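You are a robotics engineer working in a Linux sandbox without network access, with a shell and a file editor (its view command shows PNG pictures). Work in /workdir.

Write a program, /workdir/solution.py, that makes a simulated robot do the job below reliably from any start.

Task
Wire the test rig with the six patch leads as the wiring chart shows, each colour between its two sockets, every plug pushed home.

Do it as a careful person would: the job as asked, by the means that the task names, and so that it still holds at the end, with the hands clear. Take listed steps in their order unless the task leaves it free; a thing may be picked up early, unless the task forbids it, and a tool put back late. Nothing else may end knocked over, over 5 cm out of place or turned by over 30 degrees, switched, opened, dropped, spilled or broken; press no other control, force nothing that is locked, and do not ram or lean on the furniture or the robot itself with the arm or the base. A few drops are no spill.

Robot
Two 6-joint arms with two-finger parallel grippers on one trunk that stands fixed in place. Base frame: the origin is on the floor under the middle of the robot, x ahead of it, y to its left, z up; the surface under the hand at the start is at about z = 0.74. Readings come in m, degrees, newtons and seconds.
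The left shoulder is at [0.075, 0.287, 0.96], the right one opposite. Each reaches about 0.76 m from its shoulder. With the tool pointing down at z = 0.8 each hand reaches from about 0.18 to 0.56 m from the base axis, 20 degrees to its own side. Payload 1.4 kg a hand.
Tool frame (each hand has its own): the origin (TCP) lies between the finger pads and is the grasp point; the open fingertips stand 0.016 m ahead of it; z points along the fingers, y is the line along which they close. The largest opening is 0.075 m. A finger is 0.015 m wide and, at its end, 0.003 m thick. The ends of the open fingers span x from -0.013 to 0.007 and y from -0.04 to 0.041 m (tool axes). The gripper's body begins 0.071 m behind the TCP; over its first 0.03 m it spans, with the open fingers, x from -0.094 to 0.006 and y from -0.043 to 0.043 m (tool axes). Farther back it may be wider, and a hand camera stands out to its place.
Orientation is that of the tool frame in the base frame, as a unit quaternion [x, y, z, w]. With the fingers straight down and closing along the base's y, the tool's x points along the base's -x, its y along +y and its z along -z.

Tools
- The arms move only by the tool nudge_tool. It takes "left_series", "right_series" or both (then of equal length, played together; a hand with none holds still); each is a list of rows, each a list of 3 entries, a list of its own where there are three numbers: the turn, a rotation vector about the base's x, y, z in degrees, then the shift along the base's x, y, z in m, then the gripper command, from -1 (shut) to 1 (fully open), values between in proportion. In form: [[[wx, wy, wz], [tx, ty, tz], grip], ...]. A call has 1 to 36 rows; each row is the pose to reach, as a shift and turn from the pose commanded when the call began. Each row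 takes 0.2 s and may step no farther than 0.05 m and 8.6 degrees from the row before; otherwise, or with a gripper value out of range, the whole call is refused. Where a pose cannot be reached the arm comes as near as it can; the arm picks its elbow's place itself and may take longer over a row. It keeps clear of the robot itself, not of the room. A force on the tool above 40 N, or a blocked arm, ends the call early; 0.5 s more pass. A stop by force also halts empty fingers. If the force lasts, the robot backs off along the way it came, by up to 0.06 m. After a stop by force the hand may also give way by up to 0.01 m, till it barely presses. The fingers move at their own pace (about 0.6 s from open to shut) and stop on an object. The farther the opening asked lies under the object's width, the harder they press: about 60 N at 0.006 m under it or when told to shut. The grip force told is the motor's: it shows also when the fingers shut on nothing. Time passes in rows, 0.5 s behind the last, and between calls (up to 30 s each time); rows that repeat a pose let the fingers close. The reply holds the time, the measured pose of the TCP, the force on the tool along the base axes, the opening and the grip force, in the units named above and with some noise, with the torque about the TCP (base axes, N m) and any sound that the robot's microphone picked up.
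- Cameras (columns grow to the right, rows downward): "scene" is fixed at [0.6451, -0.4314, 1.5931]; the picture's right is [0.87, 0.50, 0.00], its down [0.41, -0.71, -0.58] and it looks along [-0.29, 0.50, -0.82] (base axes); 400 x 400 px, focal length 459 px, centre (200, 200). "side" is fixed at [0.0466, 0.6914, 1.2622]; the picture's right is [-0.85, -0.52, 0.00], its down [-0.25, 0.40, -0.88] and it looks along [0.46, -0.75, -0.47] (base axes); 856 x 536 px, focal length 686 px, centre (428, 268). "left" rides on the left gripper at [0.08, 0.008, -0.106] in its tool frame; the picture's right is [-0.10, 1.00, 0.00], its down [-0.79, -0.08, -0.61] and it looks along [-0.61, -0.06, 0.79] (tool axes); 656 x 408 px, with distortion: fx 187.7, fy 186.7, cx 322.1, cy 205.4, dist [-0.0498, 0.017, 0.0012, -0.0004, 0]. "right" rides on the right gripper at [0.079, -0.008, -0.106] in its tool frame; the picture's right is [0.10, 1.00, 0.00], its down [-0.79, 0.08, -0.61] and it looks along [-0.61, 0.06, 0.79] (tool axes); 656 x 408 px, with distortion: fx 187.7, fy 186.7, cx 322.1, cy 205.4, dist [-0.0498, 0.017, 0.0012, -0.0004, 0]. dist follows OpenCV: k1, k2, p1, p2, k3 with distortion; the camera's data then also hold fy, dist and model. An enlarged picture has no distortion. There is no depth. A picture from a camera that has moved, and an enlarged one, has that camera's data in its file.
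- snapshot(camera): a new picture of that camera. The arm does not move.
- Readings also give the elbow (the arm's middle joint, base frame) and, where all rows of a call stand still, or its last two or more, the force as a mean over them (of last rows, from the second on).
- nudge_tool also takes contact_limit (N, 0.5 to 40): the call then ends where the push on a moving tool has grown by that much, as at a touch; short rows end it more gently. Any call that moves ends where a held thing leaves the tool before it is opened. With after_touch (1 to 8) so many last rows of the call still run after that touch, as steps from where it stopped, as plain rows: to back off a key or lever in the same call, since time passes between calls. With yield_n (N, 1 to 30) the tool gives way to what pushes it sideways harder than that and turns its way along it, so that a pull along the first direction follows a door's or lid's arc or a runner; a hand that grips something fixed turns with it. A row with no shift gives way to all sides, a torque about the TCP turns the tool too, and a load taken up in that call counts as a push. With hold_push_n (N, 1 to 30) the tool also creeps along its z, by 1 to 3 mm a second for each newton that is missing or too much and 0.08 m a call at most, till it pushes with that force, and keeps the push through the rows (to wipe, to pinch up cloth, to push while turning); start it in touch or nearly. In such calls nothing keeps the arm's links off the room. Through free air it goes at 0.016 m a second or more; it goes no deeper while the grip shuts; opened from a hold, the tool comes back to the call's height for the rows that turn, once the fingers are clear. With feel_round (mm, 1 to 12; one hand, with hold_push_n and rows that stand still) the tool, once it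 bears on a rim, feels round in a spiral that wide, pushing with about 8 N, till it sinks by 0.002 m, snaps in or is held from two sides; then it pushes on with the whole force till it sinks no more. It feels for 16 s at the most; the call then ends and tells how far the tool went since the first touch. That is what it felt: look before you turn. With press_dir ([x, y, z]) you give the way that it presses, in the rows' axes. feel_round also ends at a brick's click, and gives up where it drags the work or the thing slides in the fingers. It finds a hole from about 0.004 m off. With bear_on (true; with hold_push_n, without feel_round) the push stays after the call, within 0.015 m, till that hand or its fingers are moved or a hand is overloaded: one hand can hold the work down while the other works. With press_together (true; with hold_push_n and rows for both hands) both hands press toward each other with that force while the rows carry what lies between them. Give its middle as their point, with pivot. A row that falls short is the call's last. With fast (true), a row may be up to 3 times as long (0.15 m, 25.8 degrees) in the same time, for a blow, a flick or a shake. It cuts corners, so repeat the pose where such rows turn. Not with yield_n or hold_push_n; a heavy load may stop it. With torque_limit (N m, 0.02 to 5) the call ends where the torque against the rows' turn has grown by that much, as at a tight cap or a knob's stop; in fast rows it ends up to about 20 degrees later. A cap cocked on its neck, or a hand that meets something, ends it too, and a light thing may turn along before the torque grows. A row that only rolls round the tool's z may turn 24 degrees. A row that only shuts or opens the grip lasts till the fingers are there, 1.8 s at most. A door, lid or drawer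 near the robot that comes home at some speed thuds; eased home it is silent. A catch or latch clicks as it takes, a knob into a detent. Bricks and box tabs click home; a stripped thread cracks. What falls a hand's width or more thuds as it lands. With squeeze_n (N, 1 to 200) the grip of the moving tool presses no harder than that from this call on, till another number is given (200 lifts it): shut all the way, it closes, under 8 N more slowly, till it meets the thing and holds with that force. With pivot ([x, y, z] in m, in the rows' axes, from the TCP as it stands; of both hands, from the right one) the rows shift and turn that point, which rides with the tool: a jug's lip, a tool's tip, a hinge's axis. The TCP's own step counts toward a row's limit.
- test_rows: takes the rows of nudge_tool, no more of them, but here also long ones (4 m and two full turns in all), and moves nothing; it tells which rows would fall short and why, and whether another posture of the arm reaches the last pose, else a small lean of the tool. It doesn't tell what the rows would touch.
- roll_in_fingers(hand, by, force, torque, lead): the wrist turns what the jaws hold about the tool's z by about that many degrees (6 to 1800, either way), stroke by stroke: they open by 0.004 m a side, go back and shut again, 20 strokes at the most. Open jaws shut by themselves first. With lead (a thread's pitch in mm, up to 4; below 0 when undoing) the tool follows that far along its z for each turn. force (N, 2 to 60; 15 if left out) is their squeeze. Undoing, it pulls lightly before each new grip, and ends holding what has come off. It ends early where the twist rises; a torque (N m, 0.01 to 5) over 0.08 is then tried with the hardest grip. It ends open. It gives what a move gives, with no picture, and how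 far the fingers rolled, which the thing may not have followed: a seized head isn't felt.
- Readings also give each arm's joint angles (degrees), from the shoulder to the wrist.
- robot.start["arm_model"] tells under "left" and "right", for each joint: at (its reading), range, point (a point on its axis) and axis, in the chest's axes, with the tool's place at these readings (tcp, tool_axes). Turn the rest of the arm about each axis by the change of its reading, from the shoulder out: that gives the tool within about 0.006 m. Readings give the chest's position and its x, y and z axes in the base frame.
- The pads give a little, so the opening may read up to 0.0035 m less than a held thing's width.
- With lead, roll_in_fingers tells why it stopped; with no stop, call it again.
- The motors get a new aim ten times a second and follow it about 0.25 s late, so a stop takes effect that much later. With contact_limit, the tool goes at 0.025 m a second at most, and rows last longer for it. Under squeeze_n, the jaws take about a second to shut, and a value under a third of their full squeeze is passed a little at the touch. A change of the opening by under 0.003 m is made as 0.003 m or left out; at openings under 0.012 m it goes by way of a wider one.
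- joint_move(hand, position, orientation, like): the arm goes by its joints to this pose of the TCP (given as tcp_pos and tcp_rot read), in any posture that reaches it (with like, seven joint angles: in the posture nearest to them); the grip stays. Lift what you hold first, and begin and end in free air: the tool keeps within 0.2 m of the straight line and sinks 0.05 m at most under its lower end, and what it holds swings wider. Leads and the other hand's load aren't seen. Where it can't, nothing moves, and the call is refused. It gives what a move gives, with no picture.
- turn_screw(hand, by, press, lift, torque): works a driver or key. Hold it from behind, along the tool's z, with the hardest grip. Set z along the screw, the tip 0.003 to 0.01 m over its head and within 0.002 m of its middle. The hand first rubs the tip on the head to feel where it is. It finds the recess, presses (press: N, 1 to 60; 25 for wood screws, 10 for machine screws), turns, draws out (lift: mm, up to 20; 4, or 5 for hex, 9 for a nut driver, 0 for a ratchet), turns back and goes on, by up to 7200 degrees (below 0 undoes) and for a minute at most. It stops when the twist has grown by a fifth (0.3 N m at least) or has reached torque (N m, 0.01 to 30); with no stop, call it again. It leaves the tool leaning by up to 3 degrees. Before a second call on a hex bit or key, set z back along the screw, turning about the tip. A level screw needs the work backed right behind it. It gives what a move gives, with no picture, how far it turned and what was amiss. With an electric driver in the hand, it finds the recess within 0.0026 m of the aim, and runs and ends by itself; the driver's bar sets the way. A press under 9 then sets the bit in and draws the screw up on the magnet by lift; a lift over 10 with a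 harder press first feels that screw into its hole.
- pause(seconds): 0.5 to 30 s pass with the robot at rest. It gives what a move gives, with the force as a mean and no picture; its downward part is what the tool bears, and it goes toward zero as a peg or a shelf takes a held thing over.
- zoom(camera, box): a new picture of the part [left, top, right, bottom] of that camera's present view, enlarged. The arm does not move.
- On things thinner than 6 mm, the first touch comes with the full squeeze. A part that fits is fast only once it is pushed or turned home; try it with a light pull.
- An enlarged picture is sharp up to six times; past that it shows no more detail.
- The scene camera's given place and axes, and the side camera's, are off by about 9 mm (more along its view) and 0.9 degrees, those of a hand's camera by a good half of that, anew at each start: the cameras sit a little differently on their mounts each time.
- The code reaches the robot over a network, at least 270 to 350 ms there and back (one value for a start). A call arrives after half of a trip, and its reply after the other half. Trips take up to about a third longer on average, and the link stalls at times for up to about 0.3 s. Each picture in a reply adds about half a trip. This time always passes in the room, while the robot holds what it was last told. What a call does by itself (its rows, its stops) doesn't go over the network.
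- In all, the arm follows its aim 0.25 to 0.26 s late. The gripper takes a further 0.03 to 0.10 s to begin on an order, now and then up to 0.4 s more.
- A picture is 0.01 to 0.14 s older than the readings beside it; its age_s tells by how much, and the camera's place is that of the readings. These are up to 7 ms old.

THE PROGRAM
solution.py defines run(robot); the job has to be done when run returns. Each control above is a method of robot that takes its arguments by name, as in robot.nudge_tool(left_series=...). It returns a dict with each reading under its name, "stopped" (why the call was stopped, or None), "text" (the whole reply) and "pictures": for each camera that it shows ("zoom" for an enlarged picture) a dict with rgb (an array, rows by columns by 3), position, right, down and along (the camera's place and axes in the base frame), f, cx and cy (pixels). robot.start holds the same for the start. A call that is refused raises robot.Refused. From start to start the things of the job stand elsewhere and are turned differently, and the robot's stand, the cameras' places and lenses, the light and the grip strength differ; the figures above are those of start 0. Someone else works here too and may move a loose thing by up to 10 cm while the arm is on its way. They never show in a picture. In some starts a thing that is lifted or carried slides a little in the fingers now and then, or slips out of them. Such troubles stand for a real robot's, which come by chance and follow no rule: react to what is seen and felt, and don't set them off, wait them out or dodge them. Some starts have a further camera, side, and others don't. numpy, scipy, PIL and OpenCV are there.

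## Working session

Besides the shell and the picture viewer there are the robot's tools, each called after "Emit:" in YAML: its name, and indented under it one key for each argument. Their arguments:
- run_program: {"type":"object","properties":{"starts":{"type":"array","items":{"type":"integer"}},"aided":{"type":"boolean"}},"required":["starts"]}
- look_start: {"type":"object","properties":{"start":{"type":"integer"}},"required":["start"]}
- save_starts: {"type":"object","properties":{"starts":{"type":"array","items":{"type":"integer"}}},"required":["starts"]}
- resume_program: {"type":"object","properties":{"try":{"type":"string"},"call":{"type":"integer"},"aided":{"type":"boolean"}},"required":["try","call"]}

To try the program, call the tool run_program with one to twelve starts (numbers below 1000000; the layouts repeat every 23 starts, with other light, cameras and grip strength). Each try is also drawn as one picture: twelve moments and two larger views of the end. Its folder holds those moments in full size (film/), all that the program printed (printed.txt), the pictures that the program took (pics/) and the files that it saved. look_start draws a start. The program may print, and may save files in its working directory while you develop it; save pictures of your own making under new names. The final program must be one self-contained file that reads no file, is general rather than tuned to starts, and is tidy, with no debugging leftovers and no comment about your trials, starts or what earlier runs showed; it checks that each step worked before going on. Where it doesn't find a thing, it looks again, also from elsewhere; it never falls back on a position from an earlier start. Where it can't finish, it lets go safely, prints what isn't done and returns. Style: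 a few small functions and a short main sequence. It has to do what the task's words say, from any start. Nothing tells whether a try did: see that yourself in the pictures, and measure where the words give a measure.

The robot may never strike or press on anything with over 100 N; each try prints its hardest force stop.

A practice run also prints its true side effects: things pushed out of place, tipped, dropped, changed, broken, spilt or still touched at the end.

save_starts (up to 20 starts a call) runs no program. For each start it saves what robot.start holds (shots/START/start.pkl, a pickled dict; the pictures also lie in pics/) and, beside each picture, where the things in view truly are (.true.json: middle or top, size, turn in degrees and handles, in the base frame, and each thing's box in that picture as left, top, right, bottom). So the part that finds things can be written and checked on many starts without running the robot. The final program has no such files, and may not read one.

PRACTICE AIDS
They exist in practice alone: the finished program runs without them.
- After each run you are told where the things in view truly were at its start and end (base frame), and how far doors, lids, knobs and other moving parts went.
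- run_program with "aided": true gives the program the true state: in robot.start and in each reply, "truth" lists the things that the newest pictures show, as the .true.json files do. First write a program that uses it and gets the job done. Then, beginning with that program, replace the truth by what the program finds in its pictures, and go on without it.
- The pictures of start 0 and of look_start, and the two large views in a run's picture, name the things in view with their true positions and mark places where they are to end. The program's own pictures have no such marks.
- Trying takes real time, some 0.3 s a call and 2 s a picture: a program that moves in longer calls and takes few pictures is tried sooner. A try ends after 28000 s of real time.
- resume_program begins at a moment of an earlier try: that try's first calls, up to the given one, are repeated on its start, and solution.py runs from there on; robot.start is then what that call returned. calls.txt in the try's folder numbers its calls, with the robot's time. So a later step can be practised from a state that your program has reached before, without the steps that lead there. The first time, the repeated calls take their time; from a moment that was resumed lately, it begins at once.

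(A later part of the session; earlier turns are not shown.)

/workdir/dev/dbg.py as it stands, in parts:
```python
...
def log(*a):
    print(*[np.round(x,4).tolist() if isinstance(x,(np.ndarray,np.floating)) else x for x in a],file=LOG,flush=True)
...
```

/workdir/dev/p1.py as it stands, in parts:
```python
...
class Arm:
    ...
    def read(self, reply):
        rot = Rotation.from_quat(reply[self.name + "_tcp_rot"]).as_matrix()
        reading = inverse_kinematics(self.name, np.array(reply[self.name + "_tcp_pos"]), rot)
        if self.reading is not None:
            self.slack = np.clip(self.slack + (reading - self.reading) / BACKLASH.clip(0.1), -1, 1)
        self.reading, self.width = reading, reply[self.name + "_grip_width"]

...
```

```bash
cd /workdir; sed -n 1,270p dev/p3.py
```

```text
# ---------------------------------------------------------------- finding loose plugs and picking them up

# A lying plug's axis passes through this point of the tool, so far behind the body's front.
PAD, REAR_GRIP = np.array([0.001, 0.0, 0.0105]), 0.0245
HOVER = 0.06 * Z

# How far apart a lead's plugs may be held with its cable still slack.
SLACK_REACH = 0.2


class Setback(Exception):
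    """A step did not work."""


class NoPlug(Setback):
    """No loose plug lies where a hand can take it."""


def require(condition, otherwise):
    if not condition:
        raise Setback(otherwise)


def slant(way):
    """How many degrees a direction in the tool's axes points from the fingers toward the camera's side."""
    return np.degrees(np.arctan2(way[..., 0], way[..., 2]))


def look_round(bench, name, spot):
    """A wide picture of the table round a spot, from the named hand if the spot is on its side."""
    name = name if spot[1] * SIDE[name] > -0.1 else OTHER[name]
    yaw, lean = choices(range(120, 241, 15), range(-30, 16, 5))
    places, rots = looking_at(spot, leaning(yaw, lean), 0.32)
    best = np.argmin(bench.strain(name, places, rots, gap=0.08) + abs(lean - 10) / 200 + abs(yaw - 180) / 1000)
    bench.bring(name, (places[best], rots[best]))
    return bench.look(name, spot, 0.16)


def loose_plugs(bench, view, colour, spot, half):
    """What looks like a plug of this colour round the spot and is not one that stands in a socket."""
    standing = [view.at_level(bench.socket(socket) + 0.015 * Z, spot[2]) for socket, each in bench.wired.items()
                if each == colour]
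    return [(match, middle, way) for match, middle, way in lying_plugs(view, colour, spot, half)
            if all(distance(middle, each) > 0.02 for each in standing) and bench.to_rig(middle)[0] < CHART_FOOT + 0.06]


def table_spots(bench):
    return [bench.on_table((x, bench.rig[1] / 2 + y)) for y in (0.0, -0.26, 0.28) for x in (0.3, 0.52)]


def survey_table(bench):
    """Notes where each lead's plugs lie and which way they point; two side by side count for more."""
    best = {}
    for spot in table_spots(bench):
        view = look_round(bench, "left" if spot[1] > 0 else "right", spot)
        for colour in COLOURS:
            plugs = loose_plugs(bench, view, colour, spot, 0.2)[:4]
            for match, middle, way in plugs:
                score = match + sum(each - 0.6 for each, other, other_way in plugs
                                    if each > 0.6 and 0 < distance(middle, other) < 0.05 and abs(way @ other_way) > 0.8)
                if score > best.get(colour, 0):
                    best[colour], bench.lying[colour] = score, (middle, way)
    log({c: (round(best[c], 2), m[:2].round(3).tolist()) for c, (m, w) in bench.lying.items()})  #D


def regrippable(way):
    """Whether a plug that points this way in the fingers leaves its front free for the other hand."""
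    return abs(slant(way) - 18) < 83


def best_grasp(bench, name, front, way):
    """The strain and the pose of the best hold on a lying plug's rear."""
    about, lean, roll = choices((0, 180), range(-35, 16, 5), (0, -12, 12))
    rots = turn(np.outer(roll, way)) @ leaning(np.degrees(np.arctan2(way[1], way[0])) + about, lean)
    places, chart = front - REAR_GRIP * way - rots @ PAD, max(CHART_FOOT, bench.to_rig(front)[0] + 0.01)
    cost = (np.maximum(bench.strain(name, places, rots, gap=0.008, chart=chart),
                       bench.strain(name, places + HOVER, rots, chart=chart))
            + abs(lean) / 400 + abs(roll) / 100 + 0.5 * ~regrippable(way @ rots))
    return cost.min(), (places[cost.argmin()], rots[cost.argmin()])


def locate(bench, views, colour, near):
    """A loose plug's front and direction from two close views, or None; it may lie raised or tilted."""
    fronts, ways, doubt = [], [], []
    rise, tilt, slide, flip = (each[:, None] for each in choices(np.arange(-4, 56, 2) / 1000, range(-20, 71, 10),
                                                                 np.arange(-6, 7, 2) / 1000, (1, -1)))
    for view in views:
        for _, middle, way in loose_plugs(bench, view, colour, near, 0.07)[:2]:
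            ways.append(turn(tilt * flip * unit(np.cross(way, middle - view.place))) @ way * flip)
            fronts.append(view.at_level(middle, middle[2] + rise) + (BODY_LENGTH / 2 + slide) * ways[-1])
            doubt.append((abs(rise) * 2 + abs(tilt) / 500 + 3 * distance(middle, near))[:, 0])
    if not fronts:
        return None

    def on_the_table(front, way):
        return 0.7 * np.arcsinh([(front[2] - near[2]) / 0.001, way[2] / 0.05])

    seen = [likeness(view, colour) for view in views]
    TRUTH['colour'] = colour  #D
    front, way, match, end = fit_plug(views, seen, *map(np.concatenate, (fronts, ways, doubt)), on_the_table)
    log('  located', front, way, 'up', front[2] - near[2], match, end)  #D
    return (front, way) if match > 0.62 and end > 0.3 and front[2] > near[2] - 0.006 else None


def look_closely(bench, name, colour, middle, way):
    """Looks from two sides at what seemed a plug; tells its front and direction, or None if it is none."""
    bench.arms[name].opening = OPEN
    place, rot = best_grasp(bench, name, middle + BODY_LENGTH / 2 * way, way)[1]
    asides, views = place + HOVER + np.outer((0.07, -0.07), rot[:, 1]), []
    for viewpoint in (asides[bench.strain(name, asides, np.array([rot, rot]), 30, 0.06).argmin()], place + HOVER):
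        bench.bring(name, (viewpoint, rot))
        views.append(bench.look(name, middle, 0.055))
    return locate(bench, views, colour, middle)


def pick(bench, name, front, way):
    """Picks a lying plug up by its rear."""
    arm = bench.arms[name]
    place, rot = best_grasp(bench, name, front, way)[1]
    if np.linalg.norm(turn_between(arm.pose()[1], rot)) > 20 or distance(arm.pose()[0], place + HOVER) > 0.025:
        bench.travel(**{name: (place + HOVER, rot)})
    error = bench.settle(name, (place + 0.014 * Z, rot), 0.002)
    require(error < 0.005, "the hand does not get to the plug")
    bench.move(name, (place, rot), 0.005)
    bench.grip(name, SHUT)
    log('  shut', bench.reply['time'], name, slant(way @ rot), error, (arm.pose()[0] - place) * 1000, arm.width)  #D
    place, rot = arm.pose()
    arm.plug = (front - place) @ rot * [1, 0, 1], unit(way @ rot * [1, 0, 1])
    if not arm.holds():
        bench.grip(name, OPEN)
    bench.shift(name, HOVER)
    require(arm.holds(), "the fingers missed the plug")


def fetch(bench, name, colour, spots):
    """Looks round these spots for a loose plug and picks it up, with the named hand if it reaches; tells the hand."""
    for spot in spots:
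        options = []
        for match, middle, way in loose_plugs(bench, look_round(bench, name, spot), colour, spot, 0.2)[:5]:
            costs = {hand: best_grasp(bench, hand, middle + BODY_LENGTH / 2 * way, way)[0] for hand in SIDE}
            hand = min(SIDE, key=lambda hand: costs[hand] + 0.6 * (hand != name))
            if match > 0.6: log('  option', np.float64(match), middle[:2], way[:2].round(2), hand, costs[hand])  #D
            tries = sum(distance(middle, each) < 0.015 for each in bench.tried)
            if match > 0.6 and costs[hand] < 1 and tries < 2:
                options.append((costs[hand] + 0.3 * (hand != name) + 0.5 * tries - 3 * match + distance(middle, spots[0])
                                + 2 * abs(bench.to_rig(middle)[1] - RIG_MIDDLE[1]) + bench.variety(), hand, middle, way))
        for _, hand, middle, way in sorted(options, key=lambda option: option[0])[:2]:
            bench.tried.append(middle)
            plug = look_closely(bench, hand, colour, middle, way)
            if plug and best_grasp(bench, hand, *plug)[0] < 1:
                bench.lying[colour] = bench.on_table(plug[0]), plug[1]
                pick(bench, hand, *plug)
                bench.tried.clear()
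                return hand
    bench.tried.clear()
    raise NoPlug("no loose plug lies within reach")


# ---------------------------------------------------------------- laying leads out

def forward_hands():
    """Many tool axes with the fingers pointing ahead and more or less down."""
    yaw, pitch, roll = (each[:, None] for each in choices(range(-40, 41, 10), range(105, 161, 9), range(-170, 181, 10)))
    return turn(yaw * Z) @ turn(pitch * Y) @ turn(roll * Z)


def before_rig(bench, y, gap=0.135):
    """A spot on the strip of table between the robot and the rig, this far from the near sockets."""
    return bench.on_table((max(bench.rig[0] - gap, 0.265), y))


def crowding(bench, colour, spot):
    """0 for a spot well away from the other loose leads, and 1 for one on them."""
    gaps = [distance(spot, middle - behind * way) for other, (middle, way) in bench.lying.items() if other != colour
            for behind in (-0.02, 0.0, 0.04, 0.08, 0.12, 0.16)]
    return max(0, 1 - min(gaps, default=1) / 0.07)


def hanging(bench, name, spot, way):
    """The cost and the pose of the hand that hangs the held lead over this spot, its cable leaving the hand this way."""
    arm, rots = bench.arms[name], forward_hands()
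    rears = rots @ -arm.plug[1]
    places = spot + 0.36 * Z - 0.065 * rears - rots @ (arm.plug[0] - REAR_GRIP * arm.plug[1])
    cost = bench.strain(name, places, rots) + 0.3 * (1 - rears @ way) + 0.05 * np.linalg.norm(rots - arm.pose()[1], axis=(1, 2))
    return cost.min(), (places[cost.argmin()], rots[cost.argmin()])


def lay_out(bench, name, colour, spot, way):
    """Lifts the held lead till it hangs free, and sets its other plug down on this spot, to point this way."""
    arm = bench.arms[name]
    strain, lifted = hanging(bench, name, before_rig(bench, arm.pose()[0][1]), way)
    cost, pose = hanging(bench, name, spot, way)
    log('  lay out', name, spot[:2], way[:2], cost, pose[0], pose[1] @ -arm.plug[1], pose[1][:, 0])  #D
    if strain < 0.8 and distance(lifted[0], pose[0]) > 0.1:
        bench.bring(name, lifted)
    bench.bring(name, pose)
    bench.shift(name, -0.05 * Z, 0.012)
    scene(bench, spot + 0.12 * Z, 0.3)  #D
    bench.lying[colour] = spot, way
    require(arm.holds(), "the plug slipped out")


def lay_down(bench, name, colour, taker, near):
    """Lays the held plug on the table before the rig, near this y, where the taker can pick it up."""
    arm, options = bench.arms[name], []
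    front, way = arm.plug
    lean = np.clip(np.sign(slant(way)) * 90 - slant(way), -35, 15)
    for y, yaw in itertools.product(near + np.arange(-0.12, 0.121, 0.03), range(75, 286, 15)):
        spot, rot = before_rig(bench, y), leaning(yaw, lean)
        lowest = min((rot @ point)[2] for point in (front + PIN_LENGTH * way + 0.004 * Z @ rot, front, PAD))
        place = spot - rot @ (front - 0.015 * way) * [1, 1, 0] - (lowest - 0.002) * Z
        lying = unit(rot @ way * [1, 1, 0])
        cost = (bench.strain(name, place, rot, gap=0.015) + bench.strain(name, place + HOVER, rot) + 3 * abs(y - near)
                + best_grasp(bench, taker, spot + 0.015 * lying, lying)[0] + 0.5 * crowding(bench, colour, spot)
                + 0.1 * np.linalg.norm(rot - arm.pose()[1]) + 0.3 * abs(lying[0]) + bench.variety())
        options.append((cost, (spot, lying), place, rot))
    _, bench.lying[colour], place, rot = min(options, key=lambda option: option[0])
    log('  lay down', name, _, *bench.lying[colour])  #D
    bench.bring(name, (place + HOVER, rot))
    bench.move(name, (place, rot), 0.015)
    bench.grip(name, OPEN)
    bench.shift(name, HOVER)


# ---------------------------------------------------------------- turning a plug in the fingers

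def end_on(degrees):
    """The hold for plugging in, with this slant: the body's front and the pin's direction in the tool's axes."""
    way = turn(np.multiply.outer(degrees, Y)) @ Z
    return np.array([0.001, 0.0, 0.016]) + 0.013 * way, way


def measure_held(arm, colour, views, expected, twists):
    """Finds from views, given in the tool's axes, how the plug lies in the fingers, if they show its front.

    A white plug looks grey in the hand's shade, so it is told by the colour that its middle has in each view."""
    front, way = expected
    grip, across = front - 0.02 * way, np.cross(Y, way)
    twist, slide, shift = choices(twists, range(-10, 11), range(-5, 6))
    ways = turn(np.outer(twist, Y)) @ way
    fronts = grip + (0.02 + slide[:, None] / 1000) * ways + np.outer(shift / 1000, across)
    middle = front - np.outer(np.linspace(0.003, 0.015, 9), way)
    seen = [likeness_to(view, middle) if colour == "white" else likeness(view, colour) for view in views]

    def as_expected(found, found_way):
        moved = 1000 * (found - 0.02 * found_way - grip)
        return [150 * found[1], 1000 * found_way[1], np.arcsinh(moved @ across), 0.3 * np.arcsinh(moved @ way),
                np.arcsinh(20 * found_way @ across)]

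    TRUTH['colour'] = colour  #D
    doubt = abs(twist) / 150 + abs(slide) / 60 + abs(shift) / 40
    *plug, match, end = fit_plug(views, seen, fronts, ways, doubt, as_expected)
    log('  held', (plug[0] - front) * 1000, 'slant', round(slant(way), 1), round(slant(plug[1]), 1), match, end); TRUTH['held'] = (*plug, match, end)  #D
    if end > 0.3:
        arm.plug = plug


def look_at_held(bench, name, camera):
    """A picture of the plug in the named hand, in that hand's axes."""
    arm = bench.arms[name]
    return bench.look(camera, carried(arm.plug[0], *arm.pose())[0], 0.04).relative(*arm.pose())


def vise(pose, plug, side):
    """The helping hand's pose that grips, from this side, the front of a plug held by a hand at this pose."""
    front, way = plug
    rot = axes(-way, unit(side * (Y - way * way[..., 1:2])))
    return pose[0] + (pose[1] @ (front - rot @ [-0.002, 0.0, 0.011])[..., None])[..., 0], pose[1] @ rot
```

```bash
cd /workdir; sed -n 271,520p dev/p3.py
```

```text
def backed(pose, length):
    return pose[0] - length * pose[1][..., 2], pose[1]


def meeting(bench, name, hold, anchor):
    """A pose for the holding hand at which the other can take the plug and turn it, and the side it comes from.

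    It lies within the cable's reach of the anchor, the top of the lead's first plug."""
    def remoteness(spot):
        return 4 * distance(spot, anchor - 0.15 * X + 0.06 * Z) + 15 * max(distance(spot, anchor) - SLACK_REACH, 0)

    arm, helper, rots = bench.arms[name], bench.arms[OTHER[name]], forward_hands()
    spots = np.column_stack(choices(np.arange(0.28, 0.47, 0.03), np.arange(-0.2, 0.21, 0.04), (0.87, 0.9)))
    best = (np.inf,)
    for spot in sorted(spots, key=remoteness):
        if remoteness(spot) > best[0]:
            break
        for side in (1, -1):
            pose = spot + 0 * rots[:, 0], rots
            grips = [vise(pose, plug, side) for plug in (arm.plug, hold)]
            margin = np.min([arm.margin(*pose)] + [helper.margin(*backed(grip, back)) for grip in grips for back in (0, 0.05)], axis=0)
            keep = np.argsort(-margin)[:80]
            gap = np.min([bench.clearance(places[keep], turns[keep]) for places, turns in [pose] + grips], axis=0)
            cost = (np.maximum(1 - margin[keep] / 15, 0) ** 2 + np.maximum(1 - gap / 0.07, 0) ** 2) * 3 + remoteness(spot)
            best = min(best, (cost.min(), (spot, rots[keep[cost.argmin()]]), side), key=lambda option: option[0])
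    log('  meeting', best[0], anchor, best[1][0], best[1][1][:, 2], best[2])  #D
    return best[1:]


def rolling(pose, start, hold, side, count):
    """The helping hand's poses that turn a plug about its rear from one hold to another."""
    parts = np.arange(1, count + 1)[:, None] / count
    ways = turn(parts * (slant(hold[1]) - slant(start[1])) * Y) @ start[1]
    rears = (1 - parts) * (start[0] - 0.025 * start[1]) + parts * (hold[0] - 0.025 * hold[1])
    return vise(pose, (rears + (0.025 + 0.006 * np.sin(np.pi * parts)) * ways, ways), side)


def regrip(bench, name, colour, hold, anchor):
    """The other hand holds the plug by its front and turns it, so that this hand can take it end-on."""
    arm, helper = bench.arms[name], bench.arms[OTHER[name]]
    pose, side = meeting(bench, name, hold, anchor)
    helper.opening = OPEN
    bench.bring(name, pose)
    bench.travel(**{helper.name: backed(vise(pose, arm.plug, side), 0.05)})
    require(arm.holds(), "the plug slipped out")
    views = [look_at_held(bench, name, camera) for camera in SIDE]
    measure_held(arm, colour, views, arm.plug, range(-32, 33, 4))
    error = bench.settle(helper.name, vise(arm.pose(), arm.plug, side))
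    require(error < 0.005, "the helping hand does not get to the plug")
    helper.plug = (carried(arm.plug[0], *arm.pose())[0] - helper.pose()[0]) @ helper.pose()[1] * [1, 0, 1], -X
    bench.grip(helper.name, SHUT)
    log('  vise', bench.reply['time'], error, helper.plug[0], helper.width); scene(bench, pose[0], 0.3)  #D
    require(helper.holds(), "the helping hand missed the plug")
    bench.grip(name, 0.028)
    bench.follow({helper.name: functools.partial(rolling, arm.pose(), arm.plug, hold, side)}, 10)
    rot = vise(arm.pose(), hold, side)[1]
    error = bench.settle(helper.name, (carried(hold[0], *arm.pose())[0] - rot @ helper.plug[0], rot))
    arm.plug = (carried(helper.plug[0], *helper.pose())[0] - arm.pose()[0]) @ arm.pose()[1] * [1, 0, 1], hold[1]
    bench.grip(name, SHUT)
    log('  regrip', bench.reply['time'], error, (arm.plug[0] - hold[0]) * 1000, arm.width)  #D
    require(arm.holds(), "the plug was missed in changing the grip")
    bench.grip(helper.name, OPEN)
    bench.move(helper.name, backed(helper.pose(), 0.05))


# ---------------------------------------------------------------- plugging in

# The pushes (N) that set a pin in and send a plug home, the later ones with a rocking of the plug (degrees).
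FIRST_PUSH = 11
PUSHES = [(22, 0 * Z), (27, 0 * Z)] + [(force, size * heading(angle)) for force, size in ((30, 2), (33, 4))
                                       for angle in (0, 180, 90, 270, 45, 225, 135, 315)]
CLEAR_RING = 0.78
SEARCHED = grid(np.zeros(3), 0.005, 0.005, 0.0005).reshape(-1, 3)


def stance(bench, name, socket):
    """The cost, the plug's slant and the hand's heading for plugging into this socket with this hand."""
    hole = bench.socket(socket)
    degrees, yaw = choices(range(20, 46, 5), range(110, 251, 10))
    rots = leaning(yaw, -degrees)
    places = hole - (rots @ end_on(degrees)[0][..., None])[..., 0]
    facing = np.degrees(np.arctan2(*(hole - arm_base(name))[1::-1])) + 180
    cost = (bench.strain(name, places, rots, gap=0.006) + 2 * bench.strain(name, places + 0.08 * Z, rots, 14)
            + (degrees - 20) / 60 + abs(yaw - facing) / 300 + abs(yaw - 180 - bench.rig[3]) / 600 + bench.variety(len(yaw)) / 2)
    return cost.min(), degrees[cost.argmin()], yaw[cost.argmin()]


def upright(arm, yaw, tips, rocked=0 * Z):
    """The tool's poses that have the held plug upright with its pin's tip at these points."""
    front, way = arm.plug
    rot = turn(rocked) @ leaning(yaw, -slant(way))
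    return tips - rot @ (front + PIN_LENGTH * way), rot + 0 * tips[..., None]


def pin_tip(arm):
    """Where the held plug's tip is, allowing for what the gears give under a push."""
    place, rot = arm.pose_at(arm.reading - GEAR_GIVE * (arm.command - arm.reading) / MOTOR_GIVE)
    return place + rot @ (arm.plug[0] + PIN_LENGTH * arm.plug[1])


def push(bench, name, yaw, tip, force, rocked=0 * Z):
    """Presses the held plug down so that it bears with this force once its tip has got to this point."""
    arm = bench.arms[name]
    joints = arm.joints_for(*upright(arm, yaw, tip, rocked))
    command = joints + levers(name, joints, tip, -force * Z) * (MOTOR_GIVE + GEAR_GIVE)
    rows = int(abs(command - arm.command).max() / 1.2) + 3
    bench.play({name: list(np.linspace(arm.command, command, rows)[1:]) + [command] * 2})
    log('  push', bench.reply['time'], force, rocked[:2].round(), (pin_tip(arm) - tip) @ turn(yaw * Z) * 1000, bench.reply[name + '_force'], arm.width)  #D
    return pin_tip(arm)


def sight_socket(bench, view, socket):
    """Where a socket is as this view shows it, going by its own ring or a clearer one near it."""
    hole = bench.socket(socket)
    best, shift = 0.72, 0 * Z
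    for place in map(bench.socket, SOCKETS.keys() - bench.wired.keys()):
        if distance(place, hole) < 0.07:
            ring, match = ring_middle(view, place)
            if match - 2 * distance(place, hole) > best:
                best, shift = match - 2 * distance(place, hole), ring - place
    log('  ring', shift * 1000, best)  #D
    return hole + shift


def next_aim(misses):
    """Where beside its seen place the hole most likely is, after the pin missed it at these offsets."""
    chance = (1 + (np.linalg.norm(SEARCHED, axis=1) / 0.002) ** 2) ** -3
    for miss in misses:
        chance *= 1 - 0.9 * np.exp(-(distance(SEARCHED, miss) / 0.0015) ** 2)
    return SEARCHED[chance.argmax()]


def rake(bench, name, yaw, hole):
    """Leads the pin's tip in a spiral round the hole, as far out as there is room, to push cables aside.

    The spiral rises outward, so that the tip does not catch on the box's edge."""
    arm, angles = bench.arms[name], np.arange(0, 901, 20)
    radii = np.outer(np.linspace(0.008, 0.026, 10), np.minimum(angles / 600, 1))[..., None]
    tips = hole + radii * heading(yaw + angles) + 0.6 * (radii - 0.01).clip(0) * Z
    free = bench.strain(name, *upright(arm, yaw, tips), margin=3, gap=0.004) < 0.1
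    tips = tips[free.cumprod(axis=0).sum(axis=0).clip(1) - 1, range(len(angles))]
    bench.move(name, upright(arm, yaw, hole), 0.004)
    bench.play({name: arm.commands(*upright(arm, yaw, tips))})
    log('  rake', bench.reply['time'], (distance(tips[-18::2], hole) * 1000).round(), (pin_tip(arm) - tips[-1]) * 1000, bench.reply[name + '_force'])  #D
    bench.move(name, upright(arm, yaw, hole + 0.004 * Z), 0.01)


def line_up(bench, name, colour, socket, yaw, sight, clear):
    """Measures the plug in the fingers and the socket before it, which it rakes unless it is clear; tells the hole."""
    arm, hole = bench.arms[name], bench.socket(socket)
    for raked in (False, True):
        require(arm.holds(), "the plug slipped out")
        first = look_at_held(bench, name, name)
        bench.move(name, upright(arm, yaw, hole - 0.008 * sight + 0.01 * Z), 0.012)
        view = bench.look(name, hole + 0.005 * Z, 0.05)
        measure_held(arm, colour, [first, view.relative(*arm.pose())], end_on(slant(arm.plug[1])), (0,))
        hole = sight_socket(bench, view, socket)
        log('  own ring', ring_middle(view, hole)[1])  #D
        if raked or clear and ring_middle(view, hole)[1] > CLEAR_RING:
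            return hole
        rake(bench, name, yaw, hole)


def enter(bench, name, colour, socket, yaw, clear):
    """Sets the held plug's pin into the socket and tells where the hole is.

    The pin comes in along the camera's line of sight, so that a misjudged distance does not matter."""
    arm, hole, misses, drift = bench.arms[name], bench.socket(socket), [], 0 * Z
    sight = hole - carried(arm.mount[0], *upright(arm, yaw, hole))[0]
    sight /= -sight[2]
    for attempt in range(12):
        if attempt % 4 == 0:
            hole = line_up(bench, name, colour, socket, yaw, sight, clear)
        aim = hole + next_aim(misses) - drift
        bench.move(name, upright(arm, yaw, aim - 0.008 * sight), 0.004)
        bench.play({name: arm.commands(*upright(arm, yaw, aim + np.outer(np.linspace(-0.0065, 0.003, 7), sight)))})
        tip = carried(arm.plug[0] + PIN_LENGTH * arm.plug[1], *arm.pose())[0]
        landed = tip + (tip[2] - hole[2]) * sight
        log('  down', attempt, (aim + drift - hole) @ turn(yaw * Z) * 1000, (landed - hole) @ turn(yaw * Z) * 1000, (tip[2] - hole[2]) * 1000)  #D
        require(arm.holds(), "the plug slipped out")
        tip = push(bench, name, yaw, np.r_[(tip + aim)[:2] / 2, hole[2] - 0.006], FIRST_PUSH)
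        if tip[2] < hole[2] - 0.004:
            log('  in', attempt, (tip - hole) @ turn(yaw * Z) * 1000)  #D
            return np.r_[tip[:2], hole[2]]
        misses.append(landed - hole)
        drift += 0.6 * np.clip(landed - aim - drift, -0.003, 0.003)
    raise Setback("the pin did not find the socket")


def press_home(bench, name, yaw, hole):
    """Pushes the held plug, whose pin is in the hole, till it snaps home and once more; tells whether it did."""
    home = False
    for force, rocked in PUSHES:
        home = bench.heard("snap")
        push(bench, name, yaw, hole - 0.015 * Z, force, rocked * (not home))
        if home:
            break
    push(bench, name, yaw, hole - 0.0135 * Z, 2)
    return bench.heard("snap") or home


def release(bench, name):
    bench.grip(name, OPEN)
    bench.shift(name, 0.08 * Z, 0.02)


def pull_out(bench, name, yaw, hole):
    """Pulls the held plug out of the hole, no harder than it takes; tells whether it came out."""
    for force in range(6, 37, 3):
        if push(bench, name, yaw, hole - 0.012 * Z, -force)[2] > hole[2] - 0.002:
            bench.move(name, upright(bench.arms[name], yaw, hole + HOVER))
            return bench.heard("pop") or bench.arms[name].holds()
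    push(bench, name, yaw, hole - 0.0135 * Z, 0)
    release(bench, name)
    return False


def take_standing(bench, name, socket):
    """Shuts the fingers end-on on the plug that stands in this socket; tells the hand's heading."""
    arm, tip = bench.arms[name], bench.socket(socket) - PIN_LENGTH * Z
    _, degrees, yaw = stance(bench, name, socket)
    arm.plug, arm.opening = end_on(degrees), OPEN
    bench.bring(name, upright(arm, yaw, tip + 0.08 * Z))
    bench.settle(name, upright(arm, yaw, tip + 0.03 * Z))
    bench.settle(name, upright(arm, yaw, tip))
    bench.grip(name, SHUT)
    return yaw


def leave_seated(bench, name, colour, hole):
    """Lets go of a plug that is home and draws back; tells whether one of three views shows no cable under it."""
    def flush():
        view = bench.look(name, hole + 0.008 * Z, 0.04)
        SHOT[0] += 1; dump('r%03d.pkl' % SHOT[0], [view], hole, None, dict(colour=colour))  #D
        return sits_flush(view, hole)

    bench.grip(name, OPEN)
    seen = flush()
    bench.shift(name, 0.08 * Z, 0.02)
    if seen or flush():
        return True
    bench.shift(name, 0.05 * SIDE[name] * Y - 0.02 * X, 0.02)
    return flush()
```

```bash
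cd /workdir; cat dev/p4.py; cat dev/dbg.py; cat dev/mk.sh; cat dev/sum.py; cat dev/ed.py
```

```text
# ---------------------------------------------------------------- the job

WIRING = {
    "yellow": ("video", "monitor video"), "black": ("0 V", "supply -"), "white": ("left", "speaker left"),
    "blue": ("right", "speaker right"), "orange": ("5 V", "ammeter out"), "red": ("ammeter in", "supply +"),
}


def hand_for(bench, colour):
    """The hand that best reaches both of a lead's sockets; the side on which the lead lies breaks a tie."""
    side = bench.lying.get(colour, (X,))[0][1]
    return min(SIDE, key=lambda name: max(stance(bench, name, socket)[0] for socket in WIRING[colour]) - 0.3 * side * SIDE[name])


def landing(bench, name, colour):
    """Where a lead's free plug is to lie, and pointing which way, while the other one goes into the first socket."""
    socket, options = bench.on_table(bench.socket(WIRING[colour][0])), []
    for aside in (-0.12, -0.08, -0.04, 0.04, 0.08, 0.12):
        spot = before_rig(bench, socket[1] + aside, 0.17)
        way = unit(spot - socket)
        options.append((hanging(bench, name, spot, way)[0] + best_grasp(bench, name, spot, way)[0] + bench.variety()
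                        + 0.5 * crowding(bench, colour, spot) + 2 * abs(abs(aside) - 0.08), spot, way))
    return min(options, key=lambda option: option[0])[1:]


def take(bench, name, colour):
    """Gets a loose plug of this lead into the named hand, by way of the other one or a better place if need be."""
    anchored, y = colour in bench.wired.values(), bench.socket(WIRING[colour][0])[1]
    for _ in range(3):
        last = bench.lying.get(colour, table_spots(bench)[:1])[0]
        spots = [before_rig(bench, y + aside) for aside in (-0.13, 0.13)] if anchored else table_spots(bench)
        hand = fetch(bench, name, colour, [last] + sorted(spots, key=lambda spot: distance(spot, last)))
        usable = hand == name and regrippable(bench.arms[hand].plug[1])
        if not anchored:
            away = Y * (SIDE[hand] if bench.arms[hand].pose()[0][1] * SIDE[hand] > y * SIDE[hand] else -SIDE[hand])
            lay_out(bench, hand, colour, before_rig(bench, y if usable else 0.0, 0.12) + 0.1 * away, away)
        if usable:
            return
        lay_down(bench, hand, colour, name, y if anchored else 0.08 * SIDE[name])
    raise NoPlug("the plug cannot be taken in the right way")


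def draw_out(bench, name, yaw, anchor):
    """Carries the held plug some way from its anchored twin, so that their cable comes to lie differently."""
    arm = bench.arms[name]
    places, rots = upright(arm, yaw, anchor + SLACK_REACH * unit(heading(np.arange(0, 360, 30)) + 1.3 * Z) - 0.06 * Z)
    best = np.argmin(3 * bench.strain(name, places, rots) + bench.dice.random(len(places)))
    log('  draw out', places[best] - anchor)  #D
    bench.bring(name, (places[best], rots[best]))


def approach(bench, name, colour, socket, yaw, again):
    """Brings the held plug over the socket, with the rest of its lead laid out."""
    twins = [each for each in WIRING[colour] if each in bench.wired]
    if not twins:
        lay_out(bench, name, colour, *landing(bench, name, colour))
    elif again:
        draw_out(bench, name, yaw, bench.socket(*twins) + STANDING_PLUG * Z)
    bench.bring(name, upright(bench.arms[name], yaw, bench.socket(socket) + (HOVER if twins else 0.03 * (Z - X))))


def unplug(bench, name, socket, yaw):
    """Pulls the held plug out of its socket; tells whether it came out."""
    if not pull_out(bench, name, yaw, bench.socket(socket)):
        return False
    del bench.wired[socket]
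    require(bench.arms[name].holds(), "the plug slipped out")
    return True


def plug_in(bench, name, colour, socket, yaw):
    """Pushes the held plug home in the socket, and does it over while a cable seems to be caught under it."""
    for attempt in range(4):
        log('== again', bench.reply['time'], socket) if attempt else 0  #D
        approach(bench, name, colour, socket, yaw, again=attempt > 0)
        bench.heard("snap")
        hole = enter(bench, name, colour, socket, yaw, clear=attempt == 0)
        bench.wired[socket] = colour
        if press_home(bench, name, yaw, hole):
            if leave_seated(bench, name, colour, hole):
                return
            if attempt == 3:
                break
            yaw = take_standing(bench, name, socket)
        if not unplug(bench, name, socket, yaw):
            break
    require(socket in bench.wired, "the plug does not snap home")
    print(f"The plug in {socket} holds, but a cable may be caught under it.")


def plug_anew(bench, name, socket):
    """Pulls a seated plug out and plugs it in again."""
    colour, yaw = bench.wired[socket], take_standing(bench, name, socket)
    log('== again', bench.reply['time'], socket, 'anew')  #D
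    require(unplug(bench, name, socket, yaw), "the plug does not come out")
    plug_in(bench, name, colour, socket, yaw)


def connect(bench, name, colour, socket):
    """Puts a loose plug of this colour into the socket."""
    _, degrees, yaw = stance(bench, name, socket)
    log('==', bench.reply['time'], colour, socket, name, _, degrees, yaw, bench.socket(socket))  #D
    take(bench, name, colour)
    regrip(bench, name, colour, end_on(degrees), bench.socket(WIRING[colour][0]) + STANDING_PLUG * Z)
    plug_in(bench, name, colour, socket, yaw)
    scene(bench, bench.socket(socket) - 0.06 * X, 0.25); save(bench, socket)  #D


def mend(bench):
    """After a plug was heard to pop out: feels for it, the latest first, and presses it home or counts it as loose."""
    for socket, colour in reversed(list(bench.wired.items())):
        name, hole = hand_for(bench, colour), bench.socket(socket)
        yaw = take_standing(bench, name, socket)
        if bench.arms[name].holds():
            push(bench, name, yaw, hole - 0.015 * Z, 30)
            push(bench, name, yaw, hole - 0.0135 * Z, 2)
        else:
            del bench.wired[socket]
        release(bench, name)
        if bench.heard("snap") or socket not in bench.wired:
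            return


def let_go(bench, taker, colour):
    """After a setback: frees the hands, laying down what one of them holds."""
    holders = sorted((name for name, arm in bench.arms.items() if arm.holds()), key=lambda name: name != taker)[:1]
    bench.rest()
    for name, arm in bench.arms.items():
        if name not in holders and not is_parked(arm):
            bench.grip(name, OPEN)
            bench.move(name, backed(arm.pose(), 0.04))
    for name in holders:
        bench.shift(name, 0.04 * Z, 0.01)
        lay_down(bench, name, colour, taker, bench.socket(WIRING[colour][0])[1])


def wire(bench, colour):
    """Connects what is open of a lead, starting afresh after each setback and laying it out anew if that is no help."""
    name, stuck = hand_for(bench, colour), False
    for bench.setbacks in range(8):
        seated = [socket for socket in WIRING[colour] if socket in bench.wired]
        try:
            if stuck and len(seated) == 1:
                plug_anew(bench, name, *seated)
            for socket in WIRING[colour]:
                if socket not in bench.wired:
                    connect(bench, name, colour, socket)
            bench.lying.pop(colour, None)
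            return
        except Setback as setback:
            print(f"{colour} lead: {setback}")
            log('SETBACK', bench.reply['time'], setback); scene(bench, bench.from_rig(-0.08 * X), 0.3)  #D
            stuck = isinstance(setback, NoPlug) or bench.setbacks % 4 == 3
            let_go(bench, name, colour)


def run(robot):
    bench = Bench(robot)
    if find_rig(bench):
        survey_rig(bench)
        survey_table(bench)
        save(bench, 'surveyed')  #D
        for colour in 2 * list(WIRING):
            wire(bench, colour)
            if bench.heard("pop"):
                mend(bench)
        bench.travel(**{name: parked(name) for name in SIDE})
    left_open = [socket for socket in SOCKETS if socket not in bench.wired]
    print("Not done, no plug is home in: " + ", ".join(left_open) if left_open else "All twelve plugs are home.")


import pickle, time
LOG=open('log.txt','w')
def log(*a):
    print(*[np.round(x,4).tolist() if isinstance(x,(np.ndarray,np.floating)) else x for x in a],file=LOG,flush=True)
def fixed(robot,cam,point,half):
    v=View(robot.start['pictures'][cam]) if cam in robot.start['pictures'] else View(robot.snapshot(camera=cam)['pictures'][cam])
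    size=np.array(v.rgb.shape[1::-1]); r=np.clip(v.focal*half/((point-v.place)@v.rot[:,2]),20,size[1]/2); m=np.clip(v.pixels(point),r,size-r)
    return robot.zoom(camera=cam,box=np.round([*(m-r),*(m+r)]).astype(int).tolist())
def state(b,name,tag=''):
    a=b.arms[name]; r=b.reply
    log(tag,r['time'],name,a.pose()[0],'F',r[name+'_force'],'T',r[name+'_ft_torque'],'w',a.width,r[name+'_grasp_force'],'cmd-q',(a.command-a.reading).round(2),r['stopped'] or '',[l for l in r['text'].split('\n') if not l.startswith(('left_','right_','chest','time','left joints','right joints'))] or '')
def keep(b,fn='bench.pkl'):
    pickle.dump(dict(rig=b.rig,arms={n:(a.errors,a.mount,a.command,a.opening,a.casts,a.plug) for n,a in b.arms.items()},sight=[(s[0].name,)+s[1:] for s in b.sightings]),open(fn,'wb'))
def restore(robot,fn):
    d=pickle.load(open(fn,'rb'))
    for n in ('left','right','side','scene'):
        robot.start.setdefault('pictures',{})[n]=robot.snapshot(camera=n)['pictures'][n]
    robot.start.update({k:v for k,v in robot.pause(seconds=0.5).items() if k!='pictures'})
    b=Bench(robot); b.rig=d['rig']; b.reply=robot.start
    for n,a in b.arms.items(): a.errors,a.mount,a.command,a.opening,a.casts,a.plug=(d['arms'][n]+(None,))[:6]
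    b.sightings=[(b.arms[s[0]],)+s[1:] for s in d['sight']]
    return b
def true_plugs(reply,colour):
    out=[]
    for t in reply.get('truth',[]):
        if t['name']==colour+' plug':
            u=heading(t['yaw']-90); out.append((np.array(t['centre'])+0.009*u,u))
    return out
def tr(b,colour,tag='',name=None,cam='side'):
    r=b.robot.snapshot(camera=cam)
    ts=[t for t in r.get('truth',[]) if t['name']==colour+' plug']
    log('  truth',tag,[(t['centre'],t['yaw'],t.get('tilt')) for t in ts], b.arms[name].pose()[0] if name else '', b.arms[name].width if name else '')
def level(b): return b.rig[2]-RIG_HEIGHT+PLUG_RADIUS
def qfind(b,name,colour,near,half=0.08,move=True):
    near=np.array([near[0],near[1],level(b)]); z=level(b)
    if move:
        poses=[looking_at(near,leaning(180+SIDE[name]*y,l),0.22) for y in (0,-30,30,-60) for l in (-10,-25,5)]
        b.move(**{name:max(poses,key=lambda p:min(joint_margin(name,*p),15))})
    v=b.look(name,near,half); out=[]
    for m,f,u in lying_plugs(v,colour,near,half):
        out.append(fit_plug([v],[likeness(v.rgb,colour)],f,u,lambda f,u:[3000*(f[2]-z),100*u[2]]))
    log('found',[(f.round(4).tolist(),u.round(2).tolist(),q) for f,u,q in out])
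    return out
def watch(b,name,point,yaws=None,leans=(-45,-35,-55),dist=0.26):
    yaws=yaws or (110,100,120,90,130,140)
    for y in yaws:
        for l in leans:
            p=looking_at(point,leaning(180+SIDE[name]*(y-180),l),dist)
            if joint_margin(name,*p)>4 and above_things(*p,0.775):
                b.move(**{name:p}); return True
    log('no watch pose')

SHOT=[0]
def overlay(views,seen,f,u,tag=''):
    ims=[]
    for v,sn in zip(views,seen):
        im=np.ascontiguousarray(np.clip(v.rgb*1.25,0,255).astype(np.uint8)[...,::-1])
        cs,_=cv2.findContours(np.isnan(sn).astype(np.uint8),cv2.RETR_EXTERNAL,cv2.CHAIN_APPROX_SIMPLE); cv2.drawContours(im,[c for c in cs if len(c)>8],-1,(255,0,255),1)
        if f is not None:
            for p in v.pixels(np.vstack([outline(f,u,v.place)[0],f+u*PIN_LENGTH,f-u*0.03])): cv2.circle(im,tuple(np.clip(np.round(p),-999,999).astype(int).tolist()),2,(0,255,0),-1)
        ims.append(im[:,122:534])
    SHOT[0]+=1; cv2.imwrite('o%03d_%s.jpg'%(SHOT[0],tag),np.hstack(ims)); dump('o%03d.pkl'%SHOT[0],views,f,u,dict(colour=tag))
TRUTH={}
def dump(fn,views,f=None,u=None,extra={}):
    pickle.dump(([(dict(v.picture,rgb=cv2.imencode('.jpg',np.clip(v.rgb*0.85,0,255).astype(np.uint8),[1,95])[1]),v.place,v.rot,v.fingers) for v in views],f,u,dict(extra,truth=TRUTH.get('last'))),open(fn,'wb'))
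PLAYS=[]
def torques(b,name):
    a=b.arms[name]; p,R,pts,hs=chain(name,a.reading); F,T=np.array(b.reply[name+'_force']),np.array(b.reply[name+'_ft_torque'])
    return dot(np.cross(p-pts,F)+T,hs)

def notes(r): return [l for l in r['text'].split('\n') if not l.startswith(('left_','right_','chest','time','left joints','right joints','stops so far'))]

def scene(b,point,half):
    v=View(b.robot.start['pictures']['scene']); size=np.array(v.rgb.shape[1::-1]); r=np.clip(v.focal*half/((point-v.place)@v.rot[:,2]),20,size[1]/2); m=np.clip(v.pixels(point),r,size-r)
    im=b.robot.zoom(camera='scene',box=np.round([*(m-r),*(m+r)]).astype(int).tolist())['pictures']['zoom']['rgb']
    SHOT[0]+=1; cv2.imwrite('o%03d_scene.jpg'%SHOT[0],im[...,::-1])
CALLS=[0]
class Counted:
    def __init__(s,r): s.r=r; s.start=r.start; s.Refused=r.Refused
    def __getattr__(s,n):
        f=getattr(s.r,n)
        def g(**k):
            CALLS[0]+=1; r=f(**k)
            if r.get('pictures'): TRUTH['last']=r.get('truth')
            return r
        return g
def save(b,tag):
    d={k:v for k,v in b.__dict__.items() if k!='robot'}; pickle.dump((d_plain(d),b.robot.start['pictures'],CALLS[0]),open(f'state_{CALLS[0]}.pkl','wb')); log('STATE',CALLS[0],tag)
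def d_plain(d):
    d=dict(d); d['arms']={n:a.__dict__ for n,a in d['arms'].items()}; d['sightings']=[(s[0].name,)+s[1:] for s in d['sightings']]; return d
def load(robot,fn):
    d,pics,CALLS[0]=pickle.load(open(fn,'rb')); robot.start['pictures']=pics
    b=Bench.__new__(Bench); arms={}
    for n,x in d['arms'].items(): arms[n]=Arm.__new__(Arm); arms[n].__dict__.update(x)
    b.__dict__.update(d); b.arms=arms; b.robot=robot; b.sightings=[(arms[s[0]],)+s[1:] for s in d['sightings']]
    return b
#!/bin/bash
cd /workdir; cat "$@" > solution.py; python3 -m py_compile solution.py
import re,sys,glob
for fn in sorted(glob.glob(f'/workdir/runs/{sys.argv[1]}_*/log.txt')):
    L=open(fn).read().split('\n'); snaps=[]; pecks=[]
    for i,l in enumerate(L):
        if 'heard: snap' in l or "['heard: s" in l:
            n=next((x for x in L[i:] if x.startswith('  push')),None); snaps.append(n.split()[2] if n else '?')
        if l.startswith('  in '): pecks.append(l.split()[1])
    print(fn.split('/')[-2][4:],'snap',' '.join(snaps),'| pecks',''.join(pecks),'| picks',sum(l.startswith('  shut') for l in L),'laydowns',sum(l.startswith('  lay down') for l in L),'|',[l for l in L if l.startswith('END')],'stops',sum('stopped in' in l for l in L),'reach',sum('out of reach' in l for l in L))
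    cur=''
    for l in L:
        if l.startswith('== ') and 'again' not in l: cur=' '.join(l.split()[2:5])
        if l.startswith(('SETBACK','NO ROUTE','Traceback')): print('     ',cur,':',l[8:90])
def edit(fn,*pairs):
    fn='/workdir/dev/'+fn; s=open(fn).read()
    for a,b in zip(pairs[::2],pairs[1::2]):
        assert s.count(a)==1,(s.count(a),a)
        s=s.replace(a,b)
    open(fn,'w').write(s)
def between(fn,start,end,new):
    fn='/workdir/dev/'+fn; s=open(fn).read()
    a=s.index(start); b=s.index(end,a) if end else len(s)
    open(fn,'w').write(s[:a]+new+s[b:])
```

```bash
cd /workdir; python3 dev/sum.py 034; grep -h '^  regrip' runs/034_*/log.txt | awk '{print $3}' | sort -g | tail -4 | tr '\n' ' '; echo; grep -c '== again' runs/034_*/log.txt | sed 's/.*034_//; s/.log.txt//' | tr '\n' ' '; echo; grep -h 'pop' runs/034_*/log.txt | wc -l; ls runs/034_*2302*/ | grep -v '^[or][0-9]' | tr '\n' ' '; sed -n 322,332p dev/p1.py; python3 -c "import pyflakes" ; python3 -c "import pycodestyle"
```

```text
start2302 snap 22 11 22 22 22 22 22 22 22 22 22 22 | pecks 000000000000 | picks 16 laydowns 3 | ['END None'] stops 1 reach 0
      orange 5 V : 971.5 the fingers missed the plug
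start2304 snap 22 22 22 27 27 30 30 22 22 27 22 22 22 22 22 | pecks 0000000400040000 | picks 14 laydowns 2 | ['END None'] stops 2 reach 0
      white speaker left : 1074.5 the pin did not find the socket
start2306 snap 27 22 30 33 30 30 22 30 11 22 22 27 30 | pecks 0010001000000 | picks 13 laydowns 1 | ['END None'] stops 9 reach 0
      blue speaker right : 906.3 no loose plug lies within reach
start2307 snap 22 22 22 22 22 22 33 27 22 22 22 22 11 11 27 22 | pecks 00000000000000110000 | picks 15 laydowns 3 | ['END None'] stops 1 reach 0
      white speaker left : 1010.2 the plug does not snap home
      red supply + : 1766.6 no loose plug lies within reach
start2309 snap 22 22 22 22 22 22 22 22 22 22 22 22 | pecks 030001000000 | picks 14 laydowns 2 | ['END None'] stops 1 reach 0
start2313 snap 22 30 22 22 22 22 22 22 11 22 22 22 | pecks 010000001001 | picks 14 laydowns 2 | ['END None'] stops 0 reach 0
start2315 snap 22 22 22 22 22 22 22 22 22 22 22 22 22 | pecks 0000000000000 | picks 14 laydowns 1 | ['END None'] stops 1 reach 0
      white speaker left : 633.6 no loose plug lies within reach
      blue speaker right : 912.4 the fingers missed the plug
start2316 snap 22 22 22 22 22 22 22 22 22 22 22 22 22 | pecks 0153010000002 | picks 13 laydowns 1 | ['END None'] stops 2 reach 0
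start2317 snap 22 22 22 22 22 11 22 22 22 22 22 22 | pecks 000000001000 | picks 16 laydowns 3 | ['END None'] stops 1 reach 0
      yellow video right : 191.6 the helping hand missed the plug
      yellow video right : 239.8 the fingers missed the plug
start2319 snap 22 22 22 22 22 22 22 22 22 22 22 22 | pecks 011000000000 | picks 15 laydowns 3 | ['END None'] stops 0 reach 0
start2321 snap 22 22 22 22 22 22 22 22 22 22 22 22 | pecks 0000000000000000 | picks 16 laydowns 4 | ['END None'] stops 0 reach 0
      white speaker left : 1046.6 the plug does not snap home
start2322 snap 22 22 22 22 22 22 22 30 22 22 22 22 22 | pecks 0000000000100 | picks 13 laydowns 1 | ['END None'] stops 1 reach 0
[0.0033] [0.0034] [0.0036] [0.0051] 
start2302:0 start2304:4 start2306:1 start2307:7 start2309:0 start2313:0 start2315:1 start2316:1 start2317:0 start2319:0 start2321:3 start2322:1 
11
calls.txt film film.png log.txt pics plays.pkl printed.txt solution.py state_139.pkl state_186.pkl state_226.pkl state_273.pkl state_315.pkl state_369.pkl state_418.pkl state_50.pkl state_520.pkl state_562.pkl state_627.pkl state_669.pkl state_97.pkl         return carried(np.array([[(x, side * y, z) for z, back, thick in FINGER[k:k + 2] for x in (0.006, back)
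                                  for y in (inner, inner + thick)] for side in (1, -1) for k in range(3)]), *self.pose())

    def view(self, picture):
        """The picture with the camera's true pose; the camera's given pose serves as a new reading."""
        camera = View(picture)
        rot = camera.rot @ self.mount[1].T
        self.reading = inverse_kinematics(self.name, camera.place - rot @ self.mount[0], rot)
        return View(picture, *self.camera(self.loaded(self.reading), self.errors))

    def holds(self):Traceback (most recent call last):
  File "<string>", line 1, in <module>
    import pyflakes
ModuleNotFoundError: No module named 'pyflakes'
Traceback (most recent call last):
  File "<string>", line 1, in <module>
    import pycodestyle
ModuleNotFoundError: No module named 'pycodestyle'
```

```bash
cd /workdir; cat > dev/t55.py <<'E'
import re,sys,glob,numpy as np
rows=[]
for fn in sorted(glob.glob(f'/workdir/runs/{sys.argv[1]}_*/log.txt')):
    L=open(fn).read().split('\n'); rig=None; plan=None; n=0
    for l in L:
        v=lambda s:[float(x) for x in re.findall(r'-?\d+\.?\d*(?:e-?\d+)?',s)]
        if l.startswith('calib'): rig=v(l)[1:5]
        if l.startswith('  lay out'): plan=v(l)[:4]; n=0
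        if l.startswith('  in ') and plan: n+=1
        if l.startswith('  lay down'): plan=None
        if l.startswith('  located') and plan and n:
            f=v(l); rows.append((fn.split('start')[1][:4],plan[0]-rig[0],f[0]-rig[0],f[0]-plan[0]-0.015*f[3],f[1]-plan[1]-0.015*f[4],f[3],rig[3])); plan=None
a=np.array([r[1:] for r in rows]); np.set_printoptions(precision=3,suppress=True,linewidth=200)
print(len(a)); 
for k,n in enumerate(['plan x','front x','dx','dy','way x']): print(n,np.percentile(a[:,k],[0,5,25,50,75,95,100]))
E
python3 dev/t55.py 034
```

```text
73
plan x [-0.17  -0.17  -0.17  -0.17  -0.17  -0.134 -0.134]
front x [-0.248 -0.225 -0.191 -0.143 -0.122 -0.097 -0.052]
dx [-0.064 -0.041 -0.006  0.023  0.053  0.078  0.088]
dy [-0.134 -0.1   -0.047 -0.009  0.026  0.062  0.125]
way x [-1.    -0.995 -0.979 -0.921 -0.798 -0.442  0.311]
```

```bash
cd /workdir; cat >> dev/t55.py <<'E'
for lo,hi in((-1,-0.165),(-0.165,0)):
    b=a[(a[:,0]>lo)&(a[:,0]<=hi)]; print(len(b),np.sort(b[:,1]).round(2).tolist())
E
python3 dev/t55.py 034 | tail -2
```

```text
60 [-0.25, -0.24, -0.24, -0.23, -0.22, -0.22, -0.21, -0.21, -0.21, -0.21, -0.2, -0.2, -0.2, -0.2, -0.2, -0.2, -0.19, -0.19, -0.19, -0.18, -0.18, -0.18, -0.18, -0.17, -0.17, -0.16, -0.16, -0.16, -0.16, -0.16, -0.16, -0.15, -0.15, -0.15, -0.14, -0.14, -0.14, -0.14, -0.14, -0.14, -0.13, -0.13, -0.13, -0.13, -0.13, -0.12, -0.12, -0.12, -0.12, -0.12, -0.12, -0.12, -0.12, -0.12, -0.12, -0.1, -0.1, -0.1, -0.1, -0.09]
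13 [-0.14, -0.14, -0.14, -0.13, -0.13, -0.13, -0.12, -0.12, -0.11, -0.11, -0.1, -0.08, -0.05]
```

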